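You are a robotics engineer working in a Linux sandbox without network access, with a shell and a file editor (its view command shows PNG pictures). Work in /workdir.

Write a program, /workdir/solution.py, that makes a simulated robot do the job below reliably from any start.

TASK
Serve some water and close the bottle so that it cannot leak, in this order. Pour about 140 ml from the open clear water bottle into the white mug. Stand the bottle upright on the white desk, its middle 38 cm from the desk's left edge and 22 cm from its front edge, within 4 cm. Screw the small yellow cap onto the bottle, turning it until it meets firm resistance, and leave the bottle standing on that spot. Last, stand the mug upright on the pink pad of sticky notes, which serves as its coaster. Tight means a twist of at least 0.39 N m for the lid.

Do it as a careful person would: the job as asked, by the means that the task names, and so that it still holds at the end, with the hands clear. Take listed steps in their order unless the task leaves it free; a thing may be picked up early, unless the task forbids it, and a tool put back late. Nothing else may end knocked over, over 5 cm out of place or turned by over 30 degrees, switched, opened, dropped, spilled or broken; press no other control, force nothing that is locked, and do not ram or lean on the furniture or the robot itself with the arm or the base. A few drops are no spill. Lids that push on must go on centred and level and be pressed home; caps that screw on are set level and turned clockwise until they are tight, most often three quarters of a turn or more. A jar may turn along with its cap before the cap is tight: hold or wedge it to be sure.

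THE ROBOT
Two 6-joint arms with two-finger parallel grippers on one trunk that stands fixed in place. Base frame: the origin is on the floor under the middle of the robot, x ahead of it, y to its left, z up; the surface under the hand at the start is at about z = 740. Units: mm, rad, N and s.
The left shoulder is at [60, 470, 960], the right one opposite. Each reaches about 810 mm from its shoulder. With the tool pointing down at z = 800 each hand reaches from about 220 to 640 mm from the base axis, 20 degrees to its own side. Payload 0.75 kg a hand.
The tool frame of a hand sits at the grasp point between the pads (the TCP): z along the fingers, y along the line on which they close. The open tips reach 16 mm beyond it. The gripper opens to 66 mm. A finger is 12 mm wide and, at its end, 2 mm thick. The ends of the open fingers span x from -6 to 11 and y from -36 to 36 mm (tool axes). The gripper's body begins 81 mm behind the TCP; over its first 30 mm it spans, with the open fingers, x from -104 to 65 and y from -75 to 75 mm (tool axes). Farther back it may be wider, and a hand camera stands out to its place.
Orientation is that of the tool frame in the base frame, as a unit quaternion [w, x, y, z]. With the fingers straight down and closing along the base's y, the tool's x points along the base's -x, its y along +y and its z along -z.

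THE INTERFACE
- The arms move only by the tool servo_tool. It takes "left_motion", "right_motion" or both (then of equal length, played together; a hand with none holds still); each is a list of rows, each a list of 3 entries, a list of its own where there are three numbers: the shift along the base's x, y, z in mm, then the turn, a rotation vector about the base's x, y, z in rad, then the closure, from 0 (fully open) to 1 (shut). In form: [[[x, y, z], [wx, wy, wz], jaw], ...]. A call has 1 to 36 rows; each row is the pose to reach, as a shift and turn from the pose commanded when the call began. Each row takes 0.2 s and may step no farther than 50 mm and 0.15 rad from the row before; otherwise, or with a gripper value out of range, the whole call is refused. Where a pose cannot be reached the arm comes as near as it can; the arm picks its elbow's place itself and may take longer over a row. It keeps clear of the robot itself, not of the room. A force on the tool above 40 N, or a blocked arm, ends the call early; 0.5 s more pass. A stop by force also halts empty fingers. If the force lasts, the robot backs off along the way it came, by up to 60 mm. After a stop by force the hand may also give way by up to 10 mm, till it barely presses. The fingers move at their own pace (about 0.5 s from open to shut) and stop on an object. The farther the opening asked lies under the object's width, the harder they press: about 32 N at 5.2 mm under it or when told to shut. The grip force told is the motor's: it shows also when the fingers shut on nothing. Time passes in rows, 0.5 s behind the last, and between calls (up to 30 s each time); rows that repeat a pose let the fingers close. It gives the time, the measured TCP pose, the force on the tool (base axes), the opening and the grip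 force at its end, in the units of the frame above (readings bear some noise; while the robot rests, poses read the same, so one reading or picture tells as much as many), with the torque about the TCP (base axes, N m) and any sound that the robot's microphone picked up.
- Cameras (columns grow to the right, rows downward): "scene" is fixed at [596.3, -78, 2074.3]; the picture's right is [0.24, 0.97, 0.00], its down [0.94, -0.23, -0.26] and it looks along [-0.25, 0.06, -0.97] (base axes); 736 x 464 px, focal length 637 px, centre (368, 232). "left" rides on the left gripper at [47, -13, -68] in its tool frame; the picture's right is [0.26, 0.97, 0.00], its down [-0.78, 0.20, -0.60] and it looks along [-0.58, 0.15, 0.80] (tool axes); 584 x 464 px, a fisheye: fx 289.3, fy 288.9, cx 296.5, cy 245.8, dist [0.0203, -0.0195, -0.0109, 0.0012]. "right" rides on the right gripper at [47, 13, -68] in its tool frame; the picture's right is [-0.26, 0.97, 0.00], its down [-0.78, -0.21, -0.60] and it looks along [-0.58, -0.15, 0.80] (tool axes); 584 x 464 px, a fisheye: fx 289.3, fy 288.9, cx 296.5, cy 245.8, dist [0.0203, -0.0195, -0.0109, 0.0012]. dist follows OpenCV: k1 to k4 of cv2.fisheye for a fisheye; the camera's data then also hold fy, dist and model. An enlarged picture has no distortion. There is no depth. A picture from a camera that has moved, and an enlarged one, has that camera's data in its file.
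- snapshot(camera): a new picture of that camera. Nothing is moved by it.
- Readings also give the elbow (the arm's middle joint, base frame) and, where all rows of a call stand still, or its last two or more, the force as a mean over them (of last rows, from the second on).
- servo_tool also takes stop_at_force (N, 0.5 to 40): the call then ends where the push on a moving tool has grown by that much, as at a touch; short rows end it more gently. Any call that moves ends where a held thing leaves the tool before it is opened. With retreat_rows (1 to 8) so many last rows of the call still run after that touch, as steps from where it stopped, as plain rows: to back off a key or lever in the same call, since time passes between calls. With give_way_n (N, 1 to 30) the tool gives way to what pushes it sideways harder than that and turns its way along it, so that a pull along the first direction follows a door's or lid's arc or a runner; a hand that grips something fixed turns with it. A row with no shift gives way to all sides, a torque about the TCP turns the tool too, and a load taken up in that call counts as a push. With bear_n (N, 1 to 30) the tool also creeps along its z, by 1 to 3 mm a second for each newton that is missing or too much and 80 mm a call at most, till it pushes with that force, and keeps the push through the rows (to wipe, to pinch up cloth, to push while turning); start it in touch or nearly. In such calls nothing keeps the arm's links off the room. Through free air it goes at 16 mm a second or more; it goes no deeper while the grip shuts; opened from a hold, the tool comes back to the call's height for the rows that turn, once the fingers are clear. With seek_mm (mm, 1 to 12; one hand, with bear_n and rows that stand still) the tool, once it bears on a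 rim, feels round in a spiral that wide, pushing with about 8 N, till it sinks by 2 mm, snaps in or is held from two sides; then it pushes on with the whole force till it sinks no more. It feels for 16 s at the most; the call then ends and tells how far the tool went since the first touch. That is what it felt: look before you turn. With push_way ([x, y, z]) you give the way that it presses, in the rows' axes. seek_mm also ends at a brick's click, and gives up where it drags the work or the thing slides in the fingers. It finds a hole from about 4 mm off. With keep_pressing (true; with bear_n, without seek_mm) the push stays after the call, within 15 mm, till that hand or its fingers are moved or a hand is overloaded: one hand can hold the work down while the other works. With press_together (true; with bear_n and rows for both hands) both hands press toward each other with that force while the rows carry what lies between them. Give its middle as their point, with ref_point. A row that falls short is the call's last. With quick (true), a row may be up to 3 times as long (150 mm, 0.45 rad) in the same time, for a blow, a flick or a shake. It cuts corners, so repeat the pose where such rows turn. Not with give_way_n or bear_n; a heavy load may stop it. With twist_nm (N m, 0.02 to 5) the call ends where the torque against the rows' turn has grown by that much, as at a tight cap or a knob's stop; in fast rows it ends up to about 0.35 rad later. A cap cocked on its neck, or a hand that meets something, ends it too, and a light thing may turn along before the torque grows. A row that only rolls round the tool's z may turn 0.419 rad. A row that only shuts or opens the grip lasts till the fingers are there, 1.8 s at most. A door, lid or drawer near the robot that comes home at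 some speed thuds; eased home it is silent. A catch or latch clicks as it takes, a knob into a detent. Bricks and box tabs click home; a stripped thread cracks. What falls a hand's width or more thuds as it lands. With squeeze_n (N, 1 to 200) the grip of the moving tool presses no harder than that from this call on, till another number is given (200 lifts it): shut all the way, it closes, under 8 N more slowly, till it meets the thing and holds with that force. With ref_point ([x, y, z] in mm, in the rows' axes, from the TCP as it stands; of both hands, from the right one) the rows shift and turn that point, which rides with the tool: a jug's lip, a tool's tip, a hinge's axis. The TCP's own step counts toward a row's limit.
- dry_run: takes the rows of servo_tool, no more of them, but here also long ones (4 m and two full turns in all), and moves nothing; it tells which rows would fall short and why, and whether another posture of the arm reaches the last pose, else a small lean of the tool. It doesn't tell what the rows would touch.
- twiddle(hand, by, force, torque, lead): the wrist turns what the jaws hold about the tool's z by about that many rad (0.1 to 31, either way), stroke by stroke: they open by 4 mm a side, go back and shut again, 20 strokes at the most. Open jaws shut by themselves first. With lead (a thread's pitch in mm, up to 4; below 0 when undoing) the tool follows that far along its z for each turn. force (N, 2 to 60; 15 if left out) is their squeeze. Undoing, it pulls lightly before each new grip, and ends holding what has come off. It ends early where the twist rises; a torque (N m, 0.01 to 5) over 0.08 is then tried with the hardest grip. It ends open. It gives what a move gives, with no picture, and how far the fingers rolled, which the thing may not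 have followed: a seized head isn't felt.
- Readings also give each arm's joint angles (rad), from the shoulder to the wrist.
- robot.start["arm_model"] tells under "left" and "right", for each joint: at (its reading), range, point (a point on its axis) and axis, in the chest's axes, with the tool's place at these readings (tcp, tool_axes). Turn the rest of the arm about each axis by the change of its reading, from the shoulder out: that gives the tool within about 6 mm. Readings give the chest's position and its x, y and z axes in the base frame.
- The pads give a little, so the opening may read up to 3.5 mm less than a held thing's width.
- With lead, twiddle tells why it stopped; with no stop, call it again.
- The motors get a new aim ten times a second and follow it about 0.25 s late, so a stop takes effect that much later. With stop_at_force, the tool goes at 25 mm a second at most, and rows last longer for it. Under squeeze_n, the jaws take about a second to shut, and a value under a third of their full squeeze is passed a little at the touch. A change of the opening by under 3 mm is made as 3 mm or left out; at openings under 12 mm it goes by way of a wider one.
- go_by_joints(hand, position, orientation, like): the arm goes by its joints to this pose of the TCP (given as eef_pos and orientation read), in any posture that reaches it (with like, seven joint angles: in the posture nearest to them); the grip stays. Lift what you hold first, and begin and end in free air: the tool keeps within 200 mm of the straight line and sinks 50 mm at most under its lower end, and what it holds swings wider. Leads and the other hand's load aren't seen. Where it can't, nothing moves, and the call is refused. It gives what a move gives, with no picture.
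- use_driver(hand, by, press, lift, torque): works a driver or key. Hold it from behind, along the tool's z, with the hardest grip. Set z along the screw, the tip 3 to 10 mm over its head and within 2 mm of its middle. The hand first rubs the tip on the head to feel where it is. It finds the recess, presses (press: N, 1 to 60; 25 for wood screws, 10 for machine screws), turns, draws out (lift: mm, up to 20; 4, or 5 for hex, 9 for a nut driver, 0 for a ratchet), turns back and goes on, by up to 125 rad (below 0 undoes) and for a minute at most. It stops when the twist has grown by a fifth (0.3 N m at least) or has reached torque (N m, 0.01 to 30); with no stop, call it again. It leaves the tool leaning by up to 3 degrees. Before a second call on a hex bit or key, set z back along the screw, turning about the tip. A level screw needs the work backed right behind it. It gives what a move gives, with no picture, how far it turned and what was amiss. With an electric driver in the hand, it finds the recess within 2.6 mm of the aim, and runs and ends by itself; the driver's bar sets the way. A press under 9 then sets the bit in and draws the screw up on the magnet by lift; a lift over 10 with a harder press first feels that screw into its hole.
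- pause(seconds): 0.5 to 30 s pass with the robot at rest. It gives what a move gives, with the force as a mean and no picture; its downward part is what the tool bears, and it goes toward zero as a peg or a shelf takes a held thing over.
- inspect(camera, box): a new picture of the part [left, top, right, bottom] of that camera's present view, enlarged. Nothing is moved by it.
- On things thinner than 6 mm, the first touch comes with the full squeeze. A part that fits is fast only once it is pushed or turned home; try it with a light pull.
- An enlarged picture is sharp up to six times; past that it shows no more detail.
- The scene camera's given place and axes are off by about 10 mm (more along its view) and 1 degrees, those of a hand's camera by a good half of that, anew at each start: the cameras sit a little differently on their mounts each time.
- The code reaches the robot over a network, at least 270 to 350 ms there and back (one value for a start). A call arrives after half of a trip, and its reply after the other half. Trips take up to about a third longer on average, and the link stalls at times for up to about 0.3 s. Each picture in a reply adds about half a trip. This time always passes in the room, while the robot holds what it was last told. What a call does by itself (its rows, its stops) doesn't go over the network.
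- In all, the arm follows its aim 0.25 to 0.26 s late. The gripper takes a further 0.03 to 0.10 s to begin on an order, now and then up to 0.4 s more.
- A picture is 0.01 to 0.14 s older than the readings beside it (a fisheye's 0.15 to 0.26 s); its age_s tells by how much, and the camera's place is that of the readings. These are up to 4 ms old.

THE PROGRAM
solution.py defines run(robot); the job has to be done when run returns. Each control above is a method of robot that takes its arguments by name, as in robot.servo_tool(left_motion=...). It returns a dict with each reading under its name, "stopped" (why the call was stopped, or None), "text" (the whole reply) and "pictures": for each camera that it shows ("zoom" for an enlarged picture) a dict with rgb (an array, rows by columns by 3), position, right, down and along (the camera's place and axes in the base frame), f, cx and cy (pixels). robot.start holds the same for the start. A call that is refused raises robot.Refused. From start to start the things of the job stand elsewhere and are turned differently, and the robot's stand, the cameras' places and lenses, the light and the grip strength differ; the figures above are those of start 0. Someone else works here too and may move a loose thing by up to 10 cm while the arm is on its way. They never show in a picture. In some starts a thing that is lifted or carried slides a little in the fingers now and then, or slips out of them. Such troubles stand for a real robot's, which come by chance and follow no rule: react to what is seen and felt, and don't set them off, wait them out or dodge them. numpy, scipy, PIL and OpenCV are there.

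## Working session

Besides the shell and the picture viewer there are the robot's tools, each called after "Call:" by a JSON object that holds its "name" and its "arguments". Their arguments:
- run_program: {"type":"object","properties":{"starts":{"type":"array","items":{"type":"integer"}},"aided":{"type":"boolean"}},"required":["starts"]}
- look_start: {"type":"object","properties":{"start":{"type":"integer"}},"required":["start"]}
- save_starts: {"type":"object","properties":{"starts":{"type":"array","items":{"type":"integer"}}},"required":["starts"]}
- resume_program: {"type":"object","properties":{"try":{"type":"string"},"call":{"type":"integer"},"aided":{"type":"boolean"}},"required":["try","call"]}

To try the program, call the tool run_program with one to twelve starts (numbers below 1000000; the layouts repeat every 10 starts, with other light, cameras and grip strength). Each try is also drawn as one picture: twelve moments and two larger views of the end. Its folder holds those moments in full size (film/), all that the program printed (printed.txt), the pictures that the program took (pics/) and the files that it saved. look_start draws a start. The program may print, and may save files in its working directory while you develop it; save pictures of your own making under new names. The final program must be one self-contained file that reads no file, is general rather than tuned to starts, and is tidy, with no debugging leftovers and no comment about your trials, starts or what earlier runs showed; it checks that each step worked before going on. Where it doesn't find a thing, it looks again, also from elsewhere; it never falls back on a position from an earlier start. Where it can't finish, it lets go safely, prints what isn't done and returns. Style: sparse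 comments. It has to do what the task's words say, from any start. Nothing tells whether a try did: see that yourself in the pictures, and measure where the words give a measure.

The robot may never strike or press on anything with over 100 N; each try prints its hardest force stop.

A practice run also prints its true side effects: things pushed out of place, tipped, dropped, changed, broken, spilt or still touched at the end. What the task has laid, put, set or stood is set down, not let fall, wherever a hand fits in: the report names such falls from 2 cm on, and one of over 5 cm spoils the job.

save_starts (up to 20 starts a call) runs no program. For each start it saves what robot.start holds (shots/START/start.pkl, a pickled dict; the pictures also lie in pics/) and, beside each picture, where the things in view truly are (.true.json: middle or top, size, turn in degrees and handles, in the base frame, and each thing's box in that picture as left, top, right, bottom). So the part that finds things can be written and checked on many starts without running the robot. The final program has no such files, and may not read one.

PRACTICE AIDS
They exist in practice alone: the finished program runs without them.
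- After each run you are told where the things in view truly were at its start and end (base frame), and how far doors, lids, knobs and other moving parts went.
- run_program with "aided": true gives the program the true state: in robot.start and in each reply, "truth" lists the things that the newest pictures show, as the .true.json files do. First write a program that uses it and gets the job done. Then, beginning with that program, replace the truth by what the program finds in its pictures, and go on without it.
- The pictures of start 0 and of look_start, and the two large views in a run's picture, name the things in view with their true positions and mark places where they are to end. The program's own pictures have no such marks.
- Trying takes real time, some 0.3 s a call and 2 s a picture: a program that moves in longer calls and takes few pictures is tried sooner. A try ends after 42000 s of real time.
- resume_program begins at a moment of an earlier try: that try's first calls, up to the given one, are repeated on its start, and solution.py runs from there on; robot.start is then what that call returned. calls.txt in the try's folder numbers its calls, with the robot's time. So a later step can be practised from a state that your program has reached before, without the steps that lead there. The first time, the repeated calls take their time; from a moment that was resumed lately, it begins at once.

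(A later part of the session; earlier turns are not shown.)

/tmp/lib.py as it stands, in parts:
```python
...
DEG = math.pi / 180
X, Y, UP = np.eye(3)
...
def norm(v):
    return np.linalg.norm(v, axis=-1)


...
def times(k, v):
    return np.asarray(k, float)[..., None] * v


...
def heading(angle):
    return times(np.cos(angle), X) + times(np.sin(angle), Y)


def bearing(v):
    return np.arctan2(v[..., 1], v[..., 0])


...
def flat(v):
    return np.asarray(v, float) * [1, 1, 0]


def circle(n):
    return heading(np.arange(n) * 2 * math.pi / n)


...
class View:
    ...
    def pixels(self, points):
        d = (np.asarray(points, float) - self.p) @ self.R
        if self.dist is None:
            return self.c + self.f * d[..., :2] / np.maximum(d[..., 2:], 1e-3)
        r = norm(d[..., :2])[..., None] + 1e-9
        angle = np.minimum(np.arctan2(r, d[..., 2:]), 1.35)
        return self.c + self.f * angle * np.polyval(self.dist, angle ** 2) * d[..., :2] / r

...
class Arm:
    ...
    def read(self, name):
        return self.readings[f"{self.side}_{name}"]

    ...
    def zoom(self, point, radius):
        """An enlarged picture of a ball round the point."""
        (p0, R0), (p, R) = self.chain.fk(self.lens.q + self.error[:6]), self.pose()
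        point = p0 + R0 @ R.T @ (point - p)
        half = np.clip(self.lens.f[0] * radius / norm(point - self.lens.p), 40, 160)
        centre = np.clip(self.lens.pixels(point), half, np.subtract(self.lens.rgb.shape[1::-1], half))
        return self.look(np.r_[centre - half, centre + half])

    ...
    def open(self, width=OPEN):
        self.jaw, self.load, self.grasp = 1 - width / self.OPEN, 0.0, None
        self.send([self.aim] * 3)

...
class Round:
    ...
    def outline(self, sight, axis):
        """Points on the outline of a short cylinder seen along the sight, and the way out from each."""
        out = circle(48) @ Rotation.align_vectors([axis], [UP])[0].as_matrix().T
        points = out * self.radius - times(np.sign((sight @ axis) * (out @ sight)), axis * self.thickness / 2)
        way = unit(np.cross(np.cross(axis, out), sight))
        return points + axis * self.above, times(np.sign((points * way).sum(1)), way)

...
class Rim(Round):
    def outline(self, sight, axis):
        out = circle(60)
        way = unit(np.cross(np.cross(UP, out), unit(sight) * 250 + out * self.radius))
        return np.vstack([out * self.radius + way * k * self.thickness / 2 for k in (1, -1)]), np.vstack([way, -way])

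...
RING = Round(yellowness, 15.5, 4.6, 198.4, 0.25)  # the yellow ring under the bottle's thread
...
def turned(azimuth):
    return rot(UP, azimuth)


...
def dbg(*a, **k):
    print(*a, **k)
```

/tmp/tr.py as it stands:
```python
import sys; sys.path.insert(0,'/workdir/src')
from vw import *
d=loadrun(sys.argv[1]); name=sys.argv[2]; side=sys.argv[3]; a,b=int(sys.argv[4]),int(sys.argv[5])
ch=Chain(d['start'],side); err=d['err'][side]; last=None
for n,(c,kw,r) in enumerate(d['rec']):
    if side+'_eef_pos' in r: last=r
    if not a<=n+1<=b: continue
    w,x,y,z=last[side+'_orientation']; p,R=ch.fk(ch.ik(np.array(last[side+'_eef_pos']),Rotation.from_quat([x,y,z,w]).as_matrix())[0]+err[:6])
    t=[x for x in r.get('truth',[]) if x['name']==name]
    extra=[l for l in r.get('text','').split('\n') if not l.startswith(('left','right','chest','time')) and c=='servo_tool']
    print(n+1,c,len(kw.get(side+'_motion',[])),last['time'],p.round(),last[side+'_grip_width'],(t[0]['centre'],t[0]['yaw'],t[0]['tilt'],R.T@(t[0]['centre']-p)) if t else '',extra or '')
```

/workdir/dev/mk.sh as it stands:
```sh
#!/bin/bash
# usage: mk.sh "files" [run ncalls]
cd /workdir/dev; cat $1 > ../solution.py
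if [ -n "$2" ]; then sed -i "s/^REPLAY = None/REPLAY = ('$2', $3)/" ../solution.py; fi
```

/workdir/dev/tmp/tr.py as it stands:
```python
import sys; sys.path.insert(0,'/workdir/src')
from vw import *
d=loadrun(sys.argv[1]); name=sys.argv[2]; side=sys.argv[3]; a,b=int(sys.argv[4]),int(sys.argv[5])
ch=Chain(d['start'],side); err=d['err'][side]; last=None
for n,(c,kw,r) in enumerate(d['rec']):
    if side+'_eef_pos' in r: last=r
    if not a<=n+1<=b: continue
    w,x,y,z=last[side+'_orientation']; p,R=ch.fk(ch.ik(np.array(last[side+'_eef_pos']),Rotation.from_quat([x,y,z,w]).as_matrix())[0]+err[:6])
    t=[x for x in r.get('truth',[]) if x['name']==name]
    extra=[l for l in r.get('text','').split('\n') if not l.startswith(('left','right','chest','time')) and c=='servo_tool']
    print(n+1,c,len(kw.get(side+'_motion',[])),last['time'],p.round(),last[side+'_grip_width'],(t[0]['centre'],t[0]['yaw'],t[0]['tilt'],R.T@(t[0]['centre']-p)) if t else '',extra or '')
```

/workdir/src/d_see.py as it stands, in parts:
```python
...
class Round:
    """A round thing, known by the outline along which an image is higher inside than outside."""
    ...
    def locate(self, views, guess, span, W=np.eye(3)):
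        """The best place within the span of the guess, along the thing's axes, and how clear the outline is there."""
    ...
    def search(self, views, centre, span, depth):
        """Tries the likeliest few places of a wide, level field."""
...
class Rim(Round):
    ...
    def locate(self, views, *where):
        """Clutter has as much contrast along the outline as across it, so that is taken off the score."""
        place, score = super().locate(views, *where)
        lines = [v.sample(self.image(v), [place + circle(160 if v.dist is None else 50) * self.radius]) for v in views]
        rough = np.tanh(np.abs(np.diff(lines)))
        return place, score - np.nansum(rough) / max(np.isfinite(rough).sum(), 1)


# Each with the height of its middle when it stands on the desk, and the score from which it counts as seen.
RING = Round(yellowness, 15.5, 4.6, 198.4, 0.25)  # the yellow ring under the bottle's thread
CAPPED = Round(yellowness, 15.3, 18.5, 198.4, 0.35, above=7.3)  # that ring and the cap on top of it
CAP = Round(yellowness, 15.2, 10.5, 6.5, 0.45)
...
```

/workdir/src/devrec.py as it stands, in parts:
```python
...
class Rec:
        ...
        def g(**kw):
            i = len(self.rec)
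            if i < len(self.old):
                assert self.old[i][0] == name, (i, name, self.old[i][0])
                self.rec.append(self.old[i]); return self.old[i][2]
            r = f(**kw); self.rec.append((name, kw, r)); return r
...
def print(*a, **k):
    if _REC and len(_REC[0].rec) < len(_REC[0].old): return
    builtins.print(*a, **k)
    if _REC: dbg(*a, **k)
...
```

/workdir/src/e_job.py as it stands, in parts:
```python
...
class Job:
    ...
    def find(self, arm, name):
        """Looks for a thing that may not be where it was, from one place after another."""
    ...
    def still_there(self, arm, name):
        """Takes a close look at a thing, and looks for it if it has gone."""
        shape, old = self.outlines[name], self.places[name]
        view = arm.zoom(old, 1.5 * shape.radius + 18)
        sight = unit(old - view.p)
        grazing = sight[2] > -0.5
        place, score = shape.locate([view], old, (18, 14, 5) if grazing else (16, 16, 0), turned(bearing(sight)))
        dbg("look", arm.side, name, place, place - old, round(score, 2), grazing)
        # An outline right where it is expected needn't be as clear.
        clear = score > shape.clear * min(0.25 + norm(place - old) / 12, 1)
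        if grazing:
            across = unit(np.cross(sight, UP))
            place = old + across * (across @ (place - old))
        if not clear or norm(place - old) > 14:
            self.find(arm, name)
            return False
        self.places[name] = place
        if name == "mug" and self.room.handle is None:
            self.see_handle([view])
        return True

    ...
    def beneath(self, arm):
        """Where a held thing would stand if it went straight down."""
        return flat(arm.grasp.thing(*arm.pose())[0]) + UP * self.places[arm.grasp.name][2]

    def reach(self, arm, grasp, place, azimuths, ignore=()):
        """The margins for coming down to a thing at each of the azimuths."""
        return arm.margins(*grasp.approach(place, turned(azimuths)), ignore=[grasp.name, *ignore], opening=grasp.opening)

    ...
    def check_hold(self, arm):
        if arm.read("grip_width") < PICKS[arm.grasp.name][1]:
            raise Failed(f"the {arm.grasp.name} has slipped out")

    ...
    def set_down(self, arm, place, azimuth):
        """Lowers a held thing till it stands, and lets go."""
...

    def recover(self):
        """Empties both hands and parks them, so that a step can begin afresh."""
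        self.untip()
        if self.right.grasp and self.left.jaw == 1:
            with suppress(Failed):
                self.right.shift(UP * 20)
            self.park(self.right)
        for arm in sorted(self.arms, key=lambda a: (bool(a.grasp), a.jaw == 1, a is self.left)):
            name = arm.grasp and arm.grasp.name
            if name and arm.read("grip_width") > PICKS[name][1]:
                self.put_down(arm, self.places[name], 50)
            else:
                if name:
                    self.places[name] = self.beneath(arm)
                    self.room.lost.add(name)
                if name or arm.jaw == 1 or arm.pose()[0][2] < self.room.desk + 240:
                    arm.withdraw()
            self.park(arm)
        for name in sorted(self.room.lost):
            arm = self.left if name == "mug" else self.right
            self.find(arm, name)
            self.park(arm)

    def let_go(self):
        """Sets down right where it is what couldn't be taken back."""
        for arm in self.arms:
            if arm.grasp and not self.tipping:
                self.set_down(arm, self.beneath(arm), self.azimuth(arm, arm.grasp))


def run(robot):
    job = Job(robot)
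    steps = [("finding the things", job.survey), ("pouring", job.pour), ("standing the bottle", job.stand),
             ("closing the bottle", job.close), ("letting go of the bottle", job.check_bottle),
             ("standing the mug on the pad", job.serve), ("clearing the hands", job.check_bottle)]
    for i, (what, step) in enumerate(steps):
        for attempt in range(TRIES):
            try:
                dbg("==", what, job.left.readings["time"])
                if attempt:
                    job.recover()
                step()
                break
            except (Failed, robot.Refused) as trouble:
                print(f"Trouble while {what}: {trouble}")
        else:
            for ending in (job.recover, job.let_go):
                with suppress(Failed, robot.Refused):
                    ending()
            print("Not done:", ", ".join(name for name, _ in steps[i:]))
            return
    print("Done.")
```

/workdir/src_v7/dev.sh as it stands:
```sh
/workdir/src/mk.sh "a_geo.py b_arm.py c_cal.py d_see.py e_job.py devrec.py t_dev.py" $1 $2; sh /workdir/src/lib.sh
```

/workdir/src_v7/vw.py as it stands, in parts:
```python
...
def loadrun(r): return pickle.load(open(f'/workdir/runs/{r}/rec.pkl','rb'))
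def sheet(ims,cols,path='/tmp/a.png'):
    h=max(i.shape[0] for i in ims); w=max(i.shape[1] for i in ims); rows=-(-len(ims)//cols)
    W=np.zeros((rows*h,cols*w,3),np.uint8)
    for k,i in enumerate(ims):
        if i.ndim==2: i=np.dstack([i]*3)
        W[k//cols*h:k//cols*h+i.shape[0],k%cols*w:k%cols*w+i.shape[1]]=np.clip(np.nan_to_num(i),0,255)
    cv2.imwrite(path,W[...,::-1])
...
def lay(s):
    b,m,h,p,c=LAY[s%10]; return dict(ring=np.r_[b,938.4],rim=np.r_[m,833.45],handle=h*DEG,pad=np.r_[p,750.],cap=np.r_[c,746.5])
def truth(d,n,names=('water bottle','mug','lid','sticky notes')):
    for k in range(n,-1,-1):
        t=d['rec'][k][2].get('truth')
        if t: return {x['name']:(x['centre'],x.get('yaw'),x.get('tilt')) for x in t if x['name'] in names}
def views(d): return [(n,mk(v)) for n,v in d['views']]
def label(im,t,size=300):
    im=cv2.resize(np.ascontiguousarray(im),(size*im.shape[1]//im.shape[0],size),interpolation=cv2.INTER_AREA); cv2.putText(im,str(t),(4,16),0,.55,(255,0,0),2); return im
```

View /workdir/runs/038_start207/film.png

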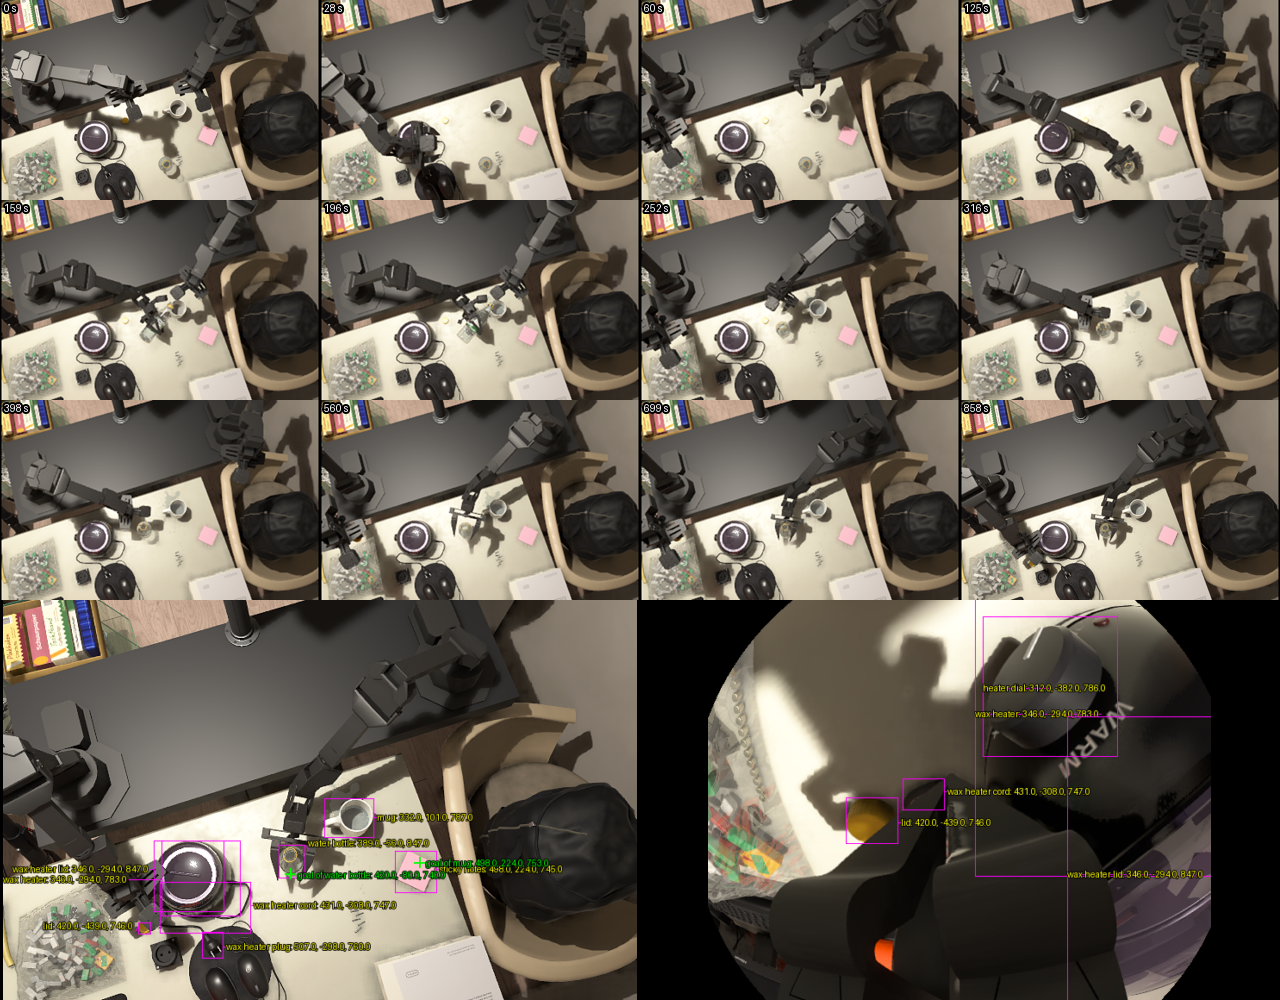

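```bash
cd /workdir; grep -E "bottle|slide|ring" runs/038_start207/dbg.txt | head -12 | cut -c1-130; grep "look right bottle" runs/038_start207/dbg.txt | tail -1; python3 /tmp/tr.py 038_start207 "water bottle" right 42 54 | cut -c1-200;  for s in 232 240 213 229 266; do grep -E -A3 "FAKE bottle" runs/038_start$s/dbg.txt | cut -c1-110; done
cat > /tmp/q12.py <<'E'
import sys,glob,re; sys.path.insert(0,'/workdir/src')
from vw import *
ims=[]
for run in ('038_start207','037_start243'):
  A=dict(views(loadrun(run)))
  for m in list(re.finditer(r'\[(\d+)\] look (\w+) bottle \[(.*?)\] \[(.*?)\]',open(f'/workdir/runs/{run}/dbg.txt').read()))[:5]:
    v=A[int(m[1])]; p=np.array(m[3].split(),float)-np.array(m[4].split(),float); im=v.rgb.copy()
    for u in v.pixels(p+RING.outline(p-v.p,UP)[0]): cv2.circle(im,tuple(map(int,u)),2,(255,0,0),-1)
    ims.append(label(im,f'{m[1]} {m[2]} {norm(flat(p-v.p)):.0f} {(v.p-p)[2]:.0f}',280))
sheet(ims,5)
E
python3 /tmp/q12.py
```

```text
[42] bottle [561.03 -16.41 941.37] 0.53
[42] == pouring 91.8
[42] FAKE bottle [39.45 13.03  0.  ]
[44] look right bottle [582.68  -7.   939.69] [-17.8   -3.62  -1.68] 0.36 True
[46] look right bottle [599.42  -7.38 938.13] [-0.73 -5.2  -3.24] 0.33 True
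[52] took bottle 48.4 [ 0.77  0.14 -0.19] 20.805615576767334 -0.3420201433256686
[56] slide [-14.8  -12.17   3.56] 0.38
[63]   ring [-14.64   0.   -59.08] 0.16 0.39 [   0.      0.   -122.15]
[81]   ring [ -5.84   0.   -61.76] 0.12 0.37 [   0.      0.   -122.15]
[83]   ring [ -8.6    0.   -61.36] 0.13 0.41 [   0.      0.   -122.15]
[85]   ring [-13.16   0.   -63.92] 0.13 0.44 [   0.      0.   -122.15]
[87]   ring [-12.     0.   -59.76] 0.13 0.47 [   0.      0.   -122.15]
[141] look right bottle [408.73 -87.08 935.12] [-6.45 -5.44 -5.4 ] 0.71 True
42 servo_tool 0 91.8 [ 333. -431. 1131.] 66.1 ([561.0, -19.0, 846.0], 86.0, 0, array([-317.05,  350.53,  281.92])) 
43 servo_tool 22 116.6 [ 507.  -38. 1012.] 66.1 ([561.0, -19.0, 846.0], 86.0, 0, array([137.1 ,  -0.33, 109.83])) 
44 inspect 0 116.6 [ 507.  -38. 1012.] 66.1 ([561.0, -19.0, 846.0], 86.0, 0, array([137.1 ,  -0.33, 109.83])) 
45 servo_tool 7 119.5 [599.  -4. 978.] 66.1 ([561.0, -19.0, 846.0], 86.0, 0, array([138.52,  -0.81,   6.7 ])) 
46 inspect 0 119.5 [599.  -4. 978.] 66.1 ([561.0, -19.0, 846.0], 86.0, 0, array([138.52,  -0.81,   6.7 ])) 
47 servo_tool 5 121.9 [601.  -6. 927.] 66.1 ([561.0, -19.0, 846.0], 86.0, 0, array([ 90.79,   2.17, -11.87])) 
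48 servo_tool 10 124.8 [602.  -8. 825.] 66.1 ([568.0, -16.0, 848.0], 86.0, 4, array([-10.3 ,   4.32, -40.34])) 
49 servo_tool 2 126.0 [602.  -8. 823.] 66.1 ([568.0, -16.0, 848.0], 86.0, 4, array([-11.52,   4.64, -41.11])) 
50 servo_tool 2 127.3 [601.  -5. 823.] 66.1 ([568.0, -15.0, 848.0], 86.0, 5, array([-11.24,   3.33, -41.03])) 
51 servo_tool 2 128.5 [602.  -7. 822.] 66.1 ([569.0, -16.0, 848.0], 86.0, 4, array([-12.41,   3.62, -40.64])) 
52 servo_tool 6 131.0 [602.  -7. 823.] 48.4 ([570.0, -21.0, 848.0], 89.0, 4, array([-11.65,  -1.91, -41.26])) 
53 servo_tool 4 132.6 [601.  -8. 847.] 48.4 ([570.0, -22.0, 872.0], 89.0, 4, array([-11.63,  -2.24, -41.02])) 
54 servo_tool 31 139.8 [421.  -2. 947.] 48.4 ([394.0, -22.0, 973.0], 103.0, 4, array([-12.82,  -1.09, -39.92])) 
[73] FAKE bottle [-52.48 -26.99  -0.  ]
[75] look right bottle [ 533.57 -155.46  943.23] [ 7.58 15.63  5.4 ] 0.26 True
[81] find bottle [ 578.43 -143.69  938.33] 0.46046311656634015
[83] look right bottle [ 586.62 -144.19  937.49] [ 8.19 -0.51 -0.84] 0.67 True
[42] FAKE bottle [ 17.82 -61.51   0.  ]
[44] look right bottle [ 590.29 -114.32  945.16] [ 3.78 -0.41  3.68] 0.09 True
[50] find bottle [568.91 -52.31 941.43] 0.5892476042111715
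[52] look right bottle [585.54 -42.59 936.87] [16.63  9.73 -4.56] 0.65 True
[42] FAKE bottle [-8.68 40.35  0.  ]
[44] look right bottle [ 569.39 -117.7   943.6 ] [-17.84 -15.78   3.  ] 0.17 True
[50] find bottle [ 595.14 -142.42  941.92] 0.4915996889273326
[52] look right bottle [ 612.39 -142.67  936.36] [17.25 -0.25 -5.56] 0.64 True
[84] FAKE bottle [-41.53 -46.33  -0.  ]
[86] look right bottle [ 583.95 -125.56  947.25] [-0.18  5.69  7.32] 0.11 True
[92] find bottle [626.27 -84.84 940.28] 0.6069976290067037
[94] look right bottle [631.76 -82.85 939.44] [ 5.49  2.   -0.84] 0.76 True
[42] FAKE bottle [ 83.54 -14.39   0.  ]
[44] look right bottle [ 610.12 -175.33  933.83] [18.32  3.85 -3.72] 0.18 True
[50] find bottle [ 507.95 -165.02  937.65] 0.4314487775166829
[52] look right bottle [ 527.81 -163.61  933.09] [19.85  1.41 -4.56] 0.79 True
```

View /tmp/a.png

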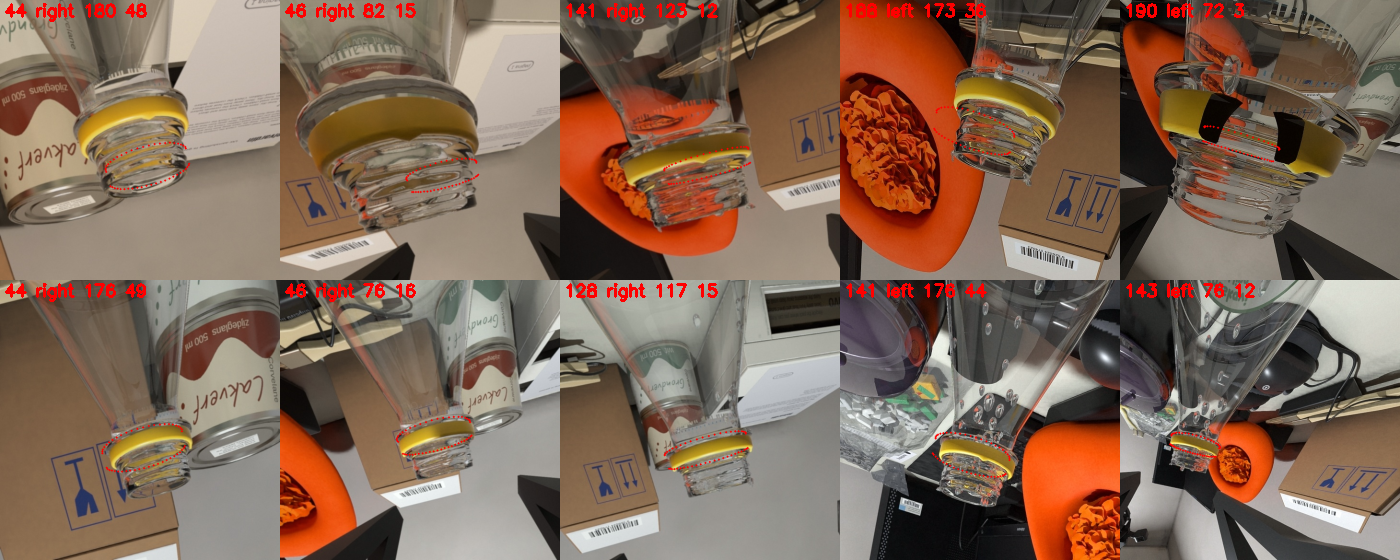

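```bash
cd /workdir; python3 - <<'E'
p='src/d_see.py'; s=open(p).read()
s=s.replace('''# Each with the height''','''class Band(Round):
    """A ring seen from the side: only its near half shows, and its width tells how far off it is."""

    def outline(self, sight, axis):
        near = heading(bearing(-sight) + np.linspace(-70, 70, 10) * DEG)
        ends = heading(bearing(-sight) + np.tile([-1, 1], 10) * math.acos(self.radius / max(norm(sight), 30)))
        way = np.vstack([np.tile(UP, (10, 1)), np.tile(-UP, (10, 1)), ends])
        rise = np.r_[way[:20, 2] / 2, np.linspace(-0.3, 0.3, 20)] * self.thickness
        return np.vstack([near, near, ends]) * self.radius + times(rise, UP), way


# Each with the height''')
s=s.replace('''CAPPED = Round(''','''BAND = Band(yellowness, 15.5, 4.6, 198.4, 0.55)
CAPPED = Round(''')
open(p,'w').write(s)
E
sh src/dev.sh; cat > /tmp/q13.py <<'E'
import sys,glob,re,os; sys.path.insert(0,'/workdir/src')
from vw import *
rng=np.random.default_rng(1); rows=[]; F=[]
for f in sorted(glob.glob('/workdir/runs/03[2-9]*/rec.pkl')):
    run=f.split('/')[3]; d=loadrun(run); A=dict(views(d)); g=f'/workdir/runs/{run}/dbg.txt'; txt=open(g if os.path.exists(g) else g.replace('dbg','printed')).read()
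    s=int(run.split('start')[1]); bias=np.array(re.search(r'\] bottle \[(.*?)\]',txt)[1].split(),float)-lay(s)['ring']; out=[]
    for m in re.finditer(r'\[(\d+)\] look (\w+) bottle',txt):
        v=A[int(m[1])]; t=truth(d,int(m[1])-1).get('water bottle')
        if not t: continue
        t=np.r_[t[0][:2],938.4]+bias; uv=v.pixels(t)
        if (uv<40).any() or (uv>np.array(v.rgb.shape[1::-1])-40).any(): continue
        W=turned(bearing(t-v.p)); p,sc=BAND.locate([v],t+W@rng.uniform(-1,1,3)*[4,4,2],(18,15,6),W); e=(p-t)@W
        rows.append([norm(t-v.p),*e,sc]); out.append('%.0f/%.2f'%(e[0],sc))
        for k in (-35,-22,22,35,60):
            o=t+W@[k,rng.uniform(-6,6),0]; p,sc=BAND.locate([v],o,(18,15,6),W); F.append([k,norm(flat(p-o)),sc])
    print(s,*out[:7],end=' | ')
R=np.array(rows); print()
for a,b in ((0,100),(100,150),(150,300)):
    k=R[(R[:,0]>a)&(R[:,0]<b)]; print(a,len(k),'mean',k.mean(0),'sd',k.std(0),'min score',np.sort(k[:,4])[:3])
F=np.array(F); k=F[F[:,1]<14]; print(len(F),len(k),k[np.argsort(-k[:,2])][:6])
E
python3 /tmp/q13.py
```

```text
100 -0/0.96 2/0.92 2/0.97 -0/0.91 1/0.95 | 38 | 39 -0/0.94 2/0.88 3/0.94 3/0.94 3/0.92 | 40 -1/0.95 2/0.90 2/0.97 -3/0.90 -0/0.94 | 41 -4/0.92 -0/0.92 2/0.96 -1/0.91 2/0.92 | 42 -1/0.93 1/0.84 -1/0.94 -4/0.93 1/0.94 | 44 0/0.92 3/0.78 2/0.92 -0/0.90 1/0.92 | 45 -0/0.94 2/0.90 2/0.95 2/0.93 3/0.94 | 224 0/0.94 2/0.83 3/0.95 -3/0.90 -0/0.91 | 226 1/0.92 1/0.93 3/0.96 -1/0.91 -1/0.87 | 228 1/0.92 2/0.79 2/0.92 3/0.92 3/0.94 | 243 -2/0.90 1/0.89 2/0.96 -2/0.94 -2/0.90 | 249 1/0.90 3/0.84 2/0.90 2/0.94 3/0.89 | 267 -0/0.94 1/0.95 -0/0.94 1/0.92 2/0.88 | 271 -4/0.92 1/0.91 1/0.94 -1/0.91 3/0.95 | 38 -1/0.94 2/0.86 2/0.95 2/0.92 3/0.95 | 207 2/0.92 1/0.80 3/0.91 -1/0.90 1/0.85 -0/0.90 1/0.87 | 213 0/0.87 0/0.90 2/0.85 0/0.90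 2/0.87 5/0.93 -1/0.89 | 229 0/0.94 2/0.90 2/0.95 1/0.94 1/0.93 | 232 -1/0.93 -1/0.92 2/0.91 -1/0.90 1/0.92 2/0.91 -1/0.94 | 240 1/0.95 3/0.90 4/0.97 | 266 -1/0.68 -2/0.92 1/0.92 4/0.92 1/0.94 3/0.97 -2/0.94 | 
0 49 mean [75.96  1.54  0.92  0.33  0.9 ] sd [15.46  1.12  1.05  0.76  0.04] min score [0.78 0.79 0.8 ]
100 27 mean [127.01   1.54   1.35   0.92   0.93] sd [9.7  1.54 1.21 0.84 0.05] min score [0.68 0.9  0.9 ]
150 44 mean [187.56  -0.33   0.95   1.3    0.92] sd [8.99 1.8  1.04 1.03 0.02] min score [0.87 0.89 0.9 ]
600 52 [[ 35.    12.01   0.75]
 [ 35.    12.3    0.74]
 [ 35.    11.62   0.74]
 [ 35.    10.58   0.71]
 [ 22.    12.61   0.68]
 [-22.    12.79   0.68]]
```

```bash
cd /workdir; python3 - <<'E'
p='src/d_see.py'; s=open(p).read()
s=s.replace('BAND = Band(yellowness, 15.5, 4.6, 198.4, 0.55)','RING_SIDE = Band(yellowness, 15.3, 4.6, 198.4, 0.8)')
open(p,'w').write(s)
p='src/e_job.py'; s=open(p).read()
a=s.index('        shape, old = self.outlines[name], self.places[name]\n        view = arm.zoom'); b=s.index('        if name == "mug" and self.room.handle is None:')
s=s[:a]+'''        shape, span = (RING_SIDE, (40, 16, 7)) if name == "bottle" else (self.outlines[name], (16, 16, 0))
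        old = self.places[name]
        view = arm.zoom(old, 1.5 * shape.radius + 18)
        place, score = shape.locate([view], old, span, turned(bearing(old - view.p)))
        shift = flat(place - old)
        dbg("look", arm.side, name, place, place - old, round(score, 2), name == "bottle")
        # An outline right where it is expected needn't be as clear.
        if norm(shift) > 14 or score < shape.clear * min(0.3 + norm(shift) / 14, 1):
            self.find(arm, name)
            return False
        self.places[name] = old + shift
'''+s[b:]
s=s.replace('''    def recover(self):
        """Empties both hands and parks them, so that a step can begin afresh."""''','''    def recover(self, look_round=False):
        """Empties both hands and parks them, so that a step can begin afresh."""''')
s=s.replace('''        for name in sorted(self.room.lost):
''','''        for name in sorted(self.room.lost.union(self.places.keys() - {"pad"} if look_round else ())):
''')
s=s.replace('''        """Sets down right where it is what couldn't be taken back."""
        for arm in self.arms:
            if arm.grasp and not self.tipping:
                self.set_down(arm, self.beneath(arm), self.azimuth(arm, arm.grasp))
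''','''        """Sets what couldn't be taken back straight down, if the desk is free there."""
        for arm in self.arms:
            if arm.grasp and not self.tipping:
                self.check_hold(arm)
                place, azimuth = self.beneath(arm), self.azimuth(arm, arm.grasp)
                if self.reach(arm, arm.grasp, place, np.array([azimuth]))[0] > 0:
                    self.set_down(arm, place, azimuth)
''')
s=s.replace('''                    job.recover()
                step()''','''                    job.recover(look_round=attempt > 1)
                step()''')
s=s.replace("for ending in (job.recover, job.let_go):","for ending in (job.recover, job.let_go, job.recover):")
open(p,'w').write(s)
E
sh src/dev.sh; sed -i 's/BAND\./RING_SIDE./g; s/(18,15,6)/(40,16,7)/g; s/k=F\[F\[:,1\]<14\]/k=F[(F[:,1]<14)\&(F[:,2]>.8*np.minimum(.3+F[:,1]\/14,1))]/; s/^    print(s,\*out.*//' /tmp/q13.py; python3 /tmp/q13.py;  cd src; python3 offline.py 0 8
```

```text
0 49 mean [75.96  0.57  0.91  0.44  0.9 ] sd [15.46  1.05  1.04  0.79  0.04] min score [0.78 0.78 0.8 ]
100 27 mean [127.01  -0.     1.35   1.16   0.93] sd [9.7  1.46 1.19 0.9  0.05] min score [0.68 0.9  0.9 ]
150 44 mean [187.56  -2.45   0.95   1.8    0.92] sd [8.99 1.89 0.99 1.1  0.02] min score [0.86 0.89 0.89]
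600 0 []
0 ok lean 0 stroke 330 robot 255s calls 103 cpu 1.9
8 ok lean 18 stroke 130 robot 277s calls 118 cpu 1.6
```

```bash
cd /workdir; ls; ls src; cat src/final.sh src/dev.sh src/mk.sh; wc -l src/*.py
```

```text
cam.py
dev
pics
rooms.pkl
runs
shots
solution.py
src
src_v4
src_v5
src_v6
src_v7
start0
tab.py
a_geo.py
b_arm.py
c_cal.py
d_see.py
dev.sh
devrec.py
e_job.py
fake.py
final.sh
lib.sh
mk.sh
offline.py
t_dev.py
t_fric.py
t_move.py
t_survey.py
vw.py
#!/bin/bash
cd /workdir/src; cat a_geo.py b_arm.py c_cal.py d_see.py e_job.py | grep -v '^ *dbg(' > ../solution.py
cd ..; python3 -c "import ast,sys; ast.parse(open('solution.py').read())" && grep -c dbg solution.py; wc solution.py; awk 'length>125' solution.py | wc -l
python3 -m pyflakes solution.py 2>/dev/null
/workdir/src/mk.sh "a_geo.py b_arm.py c_cal.py d_see.py e_job.py devrec.py t_dev.py" $1 $2; sh /workdir/src/lib.sh
#!/bin/bash
# usage: mk.sh "files" [run ncalls]
cd /workdir/src; cat $1 > ../solution.py
if [ -n "$2" ]; then sed -i "s/^REPLAY = None/REPLAY = ('$2', $3)/" ../solution.py; fi
  167 src/a_geo.py
  316 src/b_arm.py
   75 src/c_cal.py
  205 src/d_see.py
   35 src/devrec.py
  735 src/e_job.py
   32 src/fake.py
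   62 src/offline.py
   11 src/t_dev.py
   16 src/t_fric.py
   18 src/t_move.py
   23 src/t_survey.py
   27 src/vw.py
 1722 total
```

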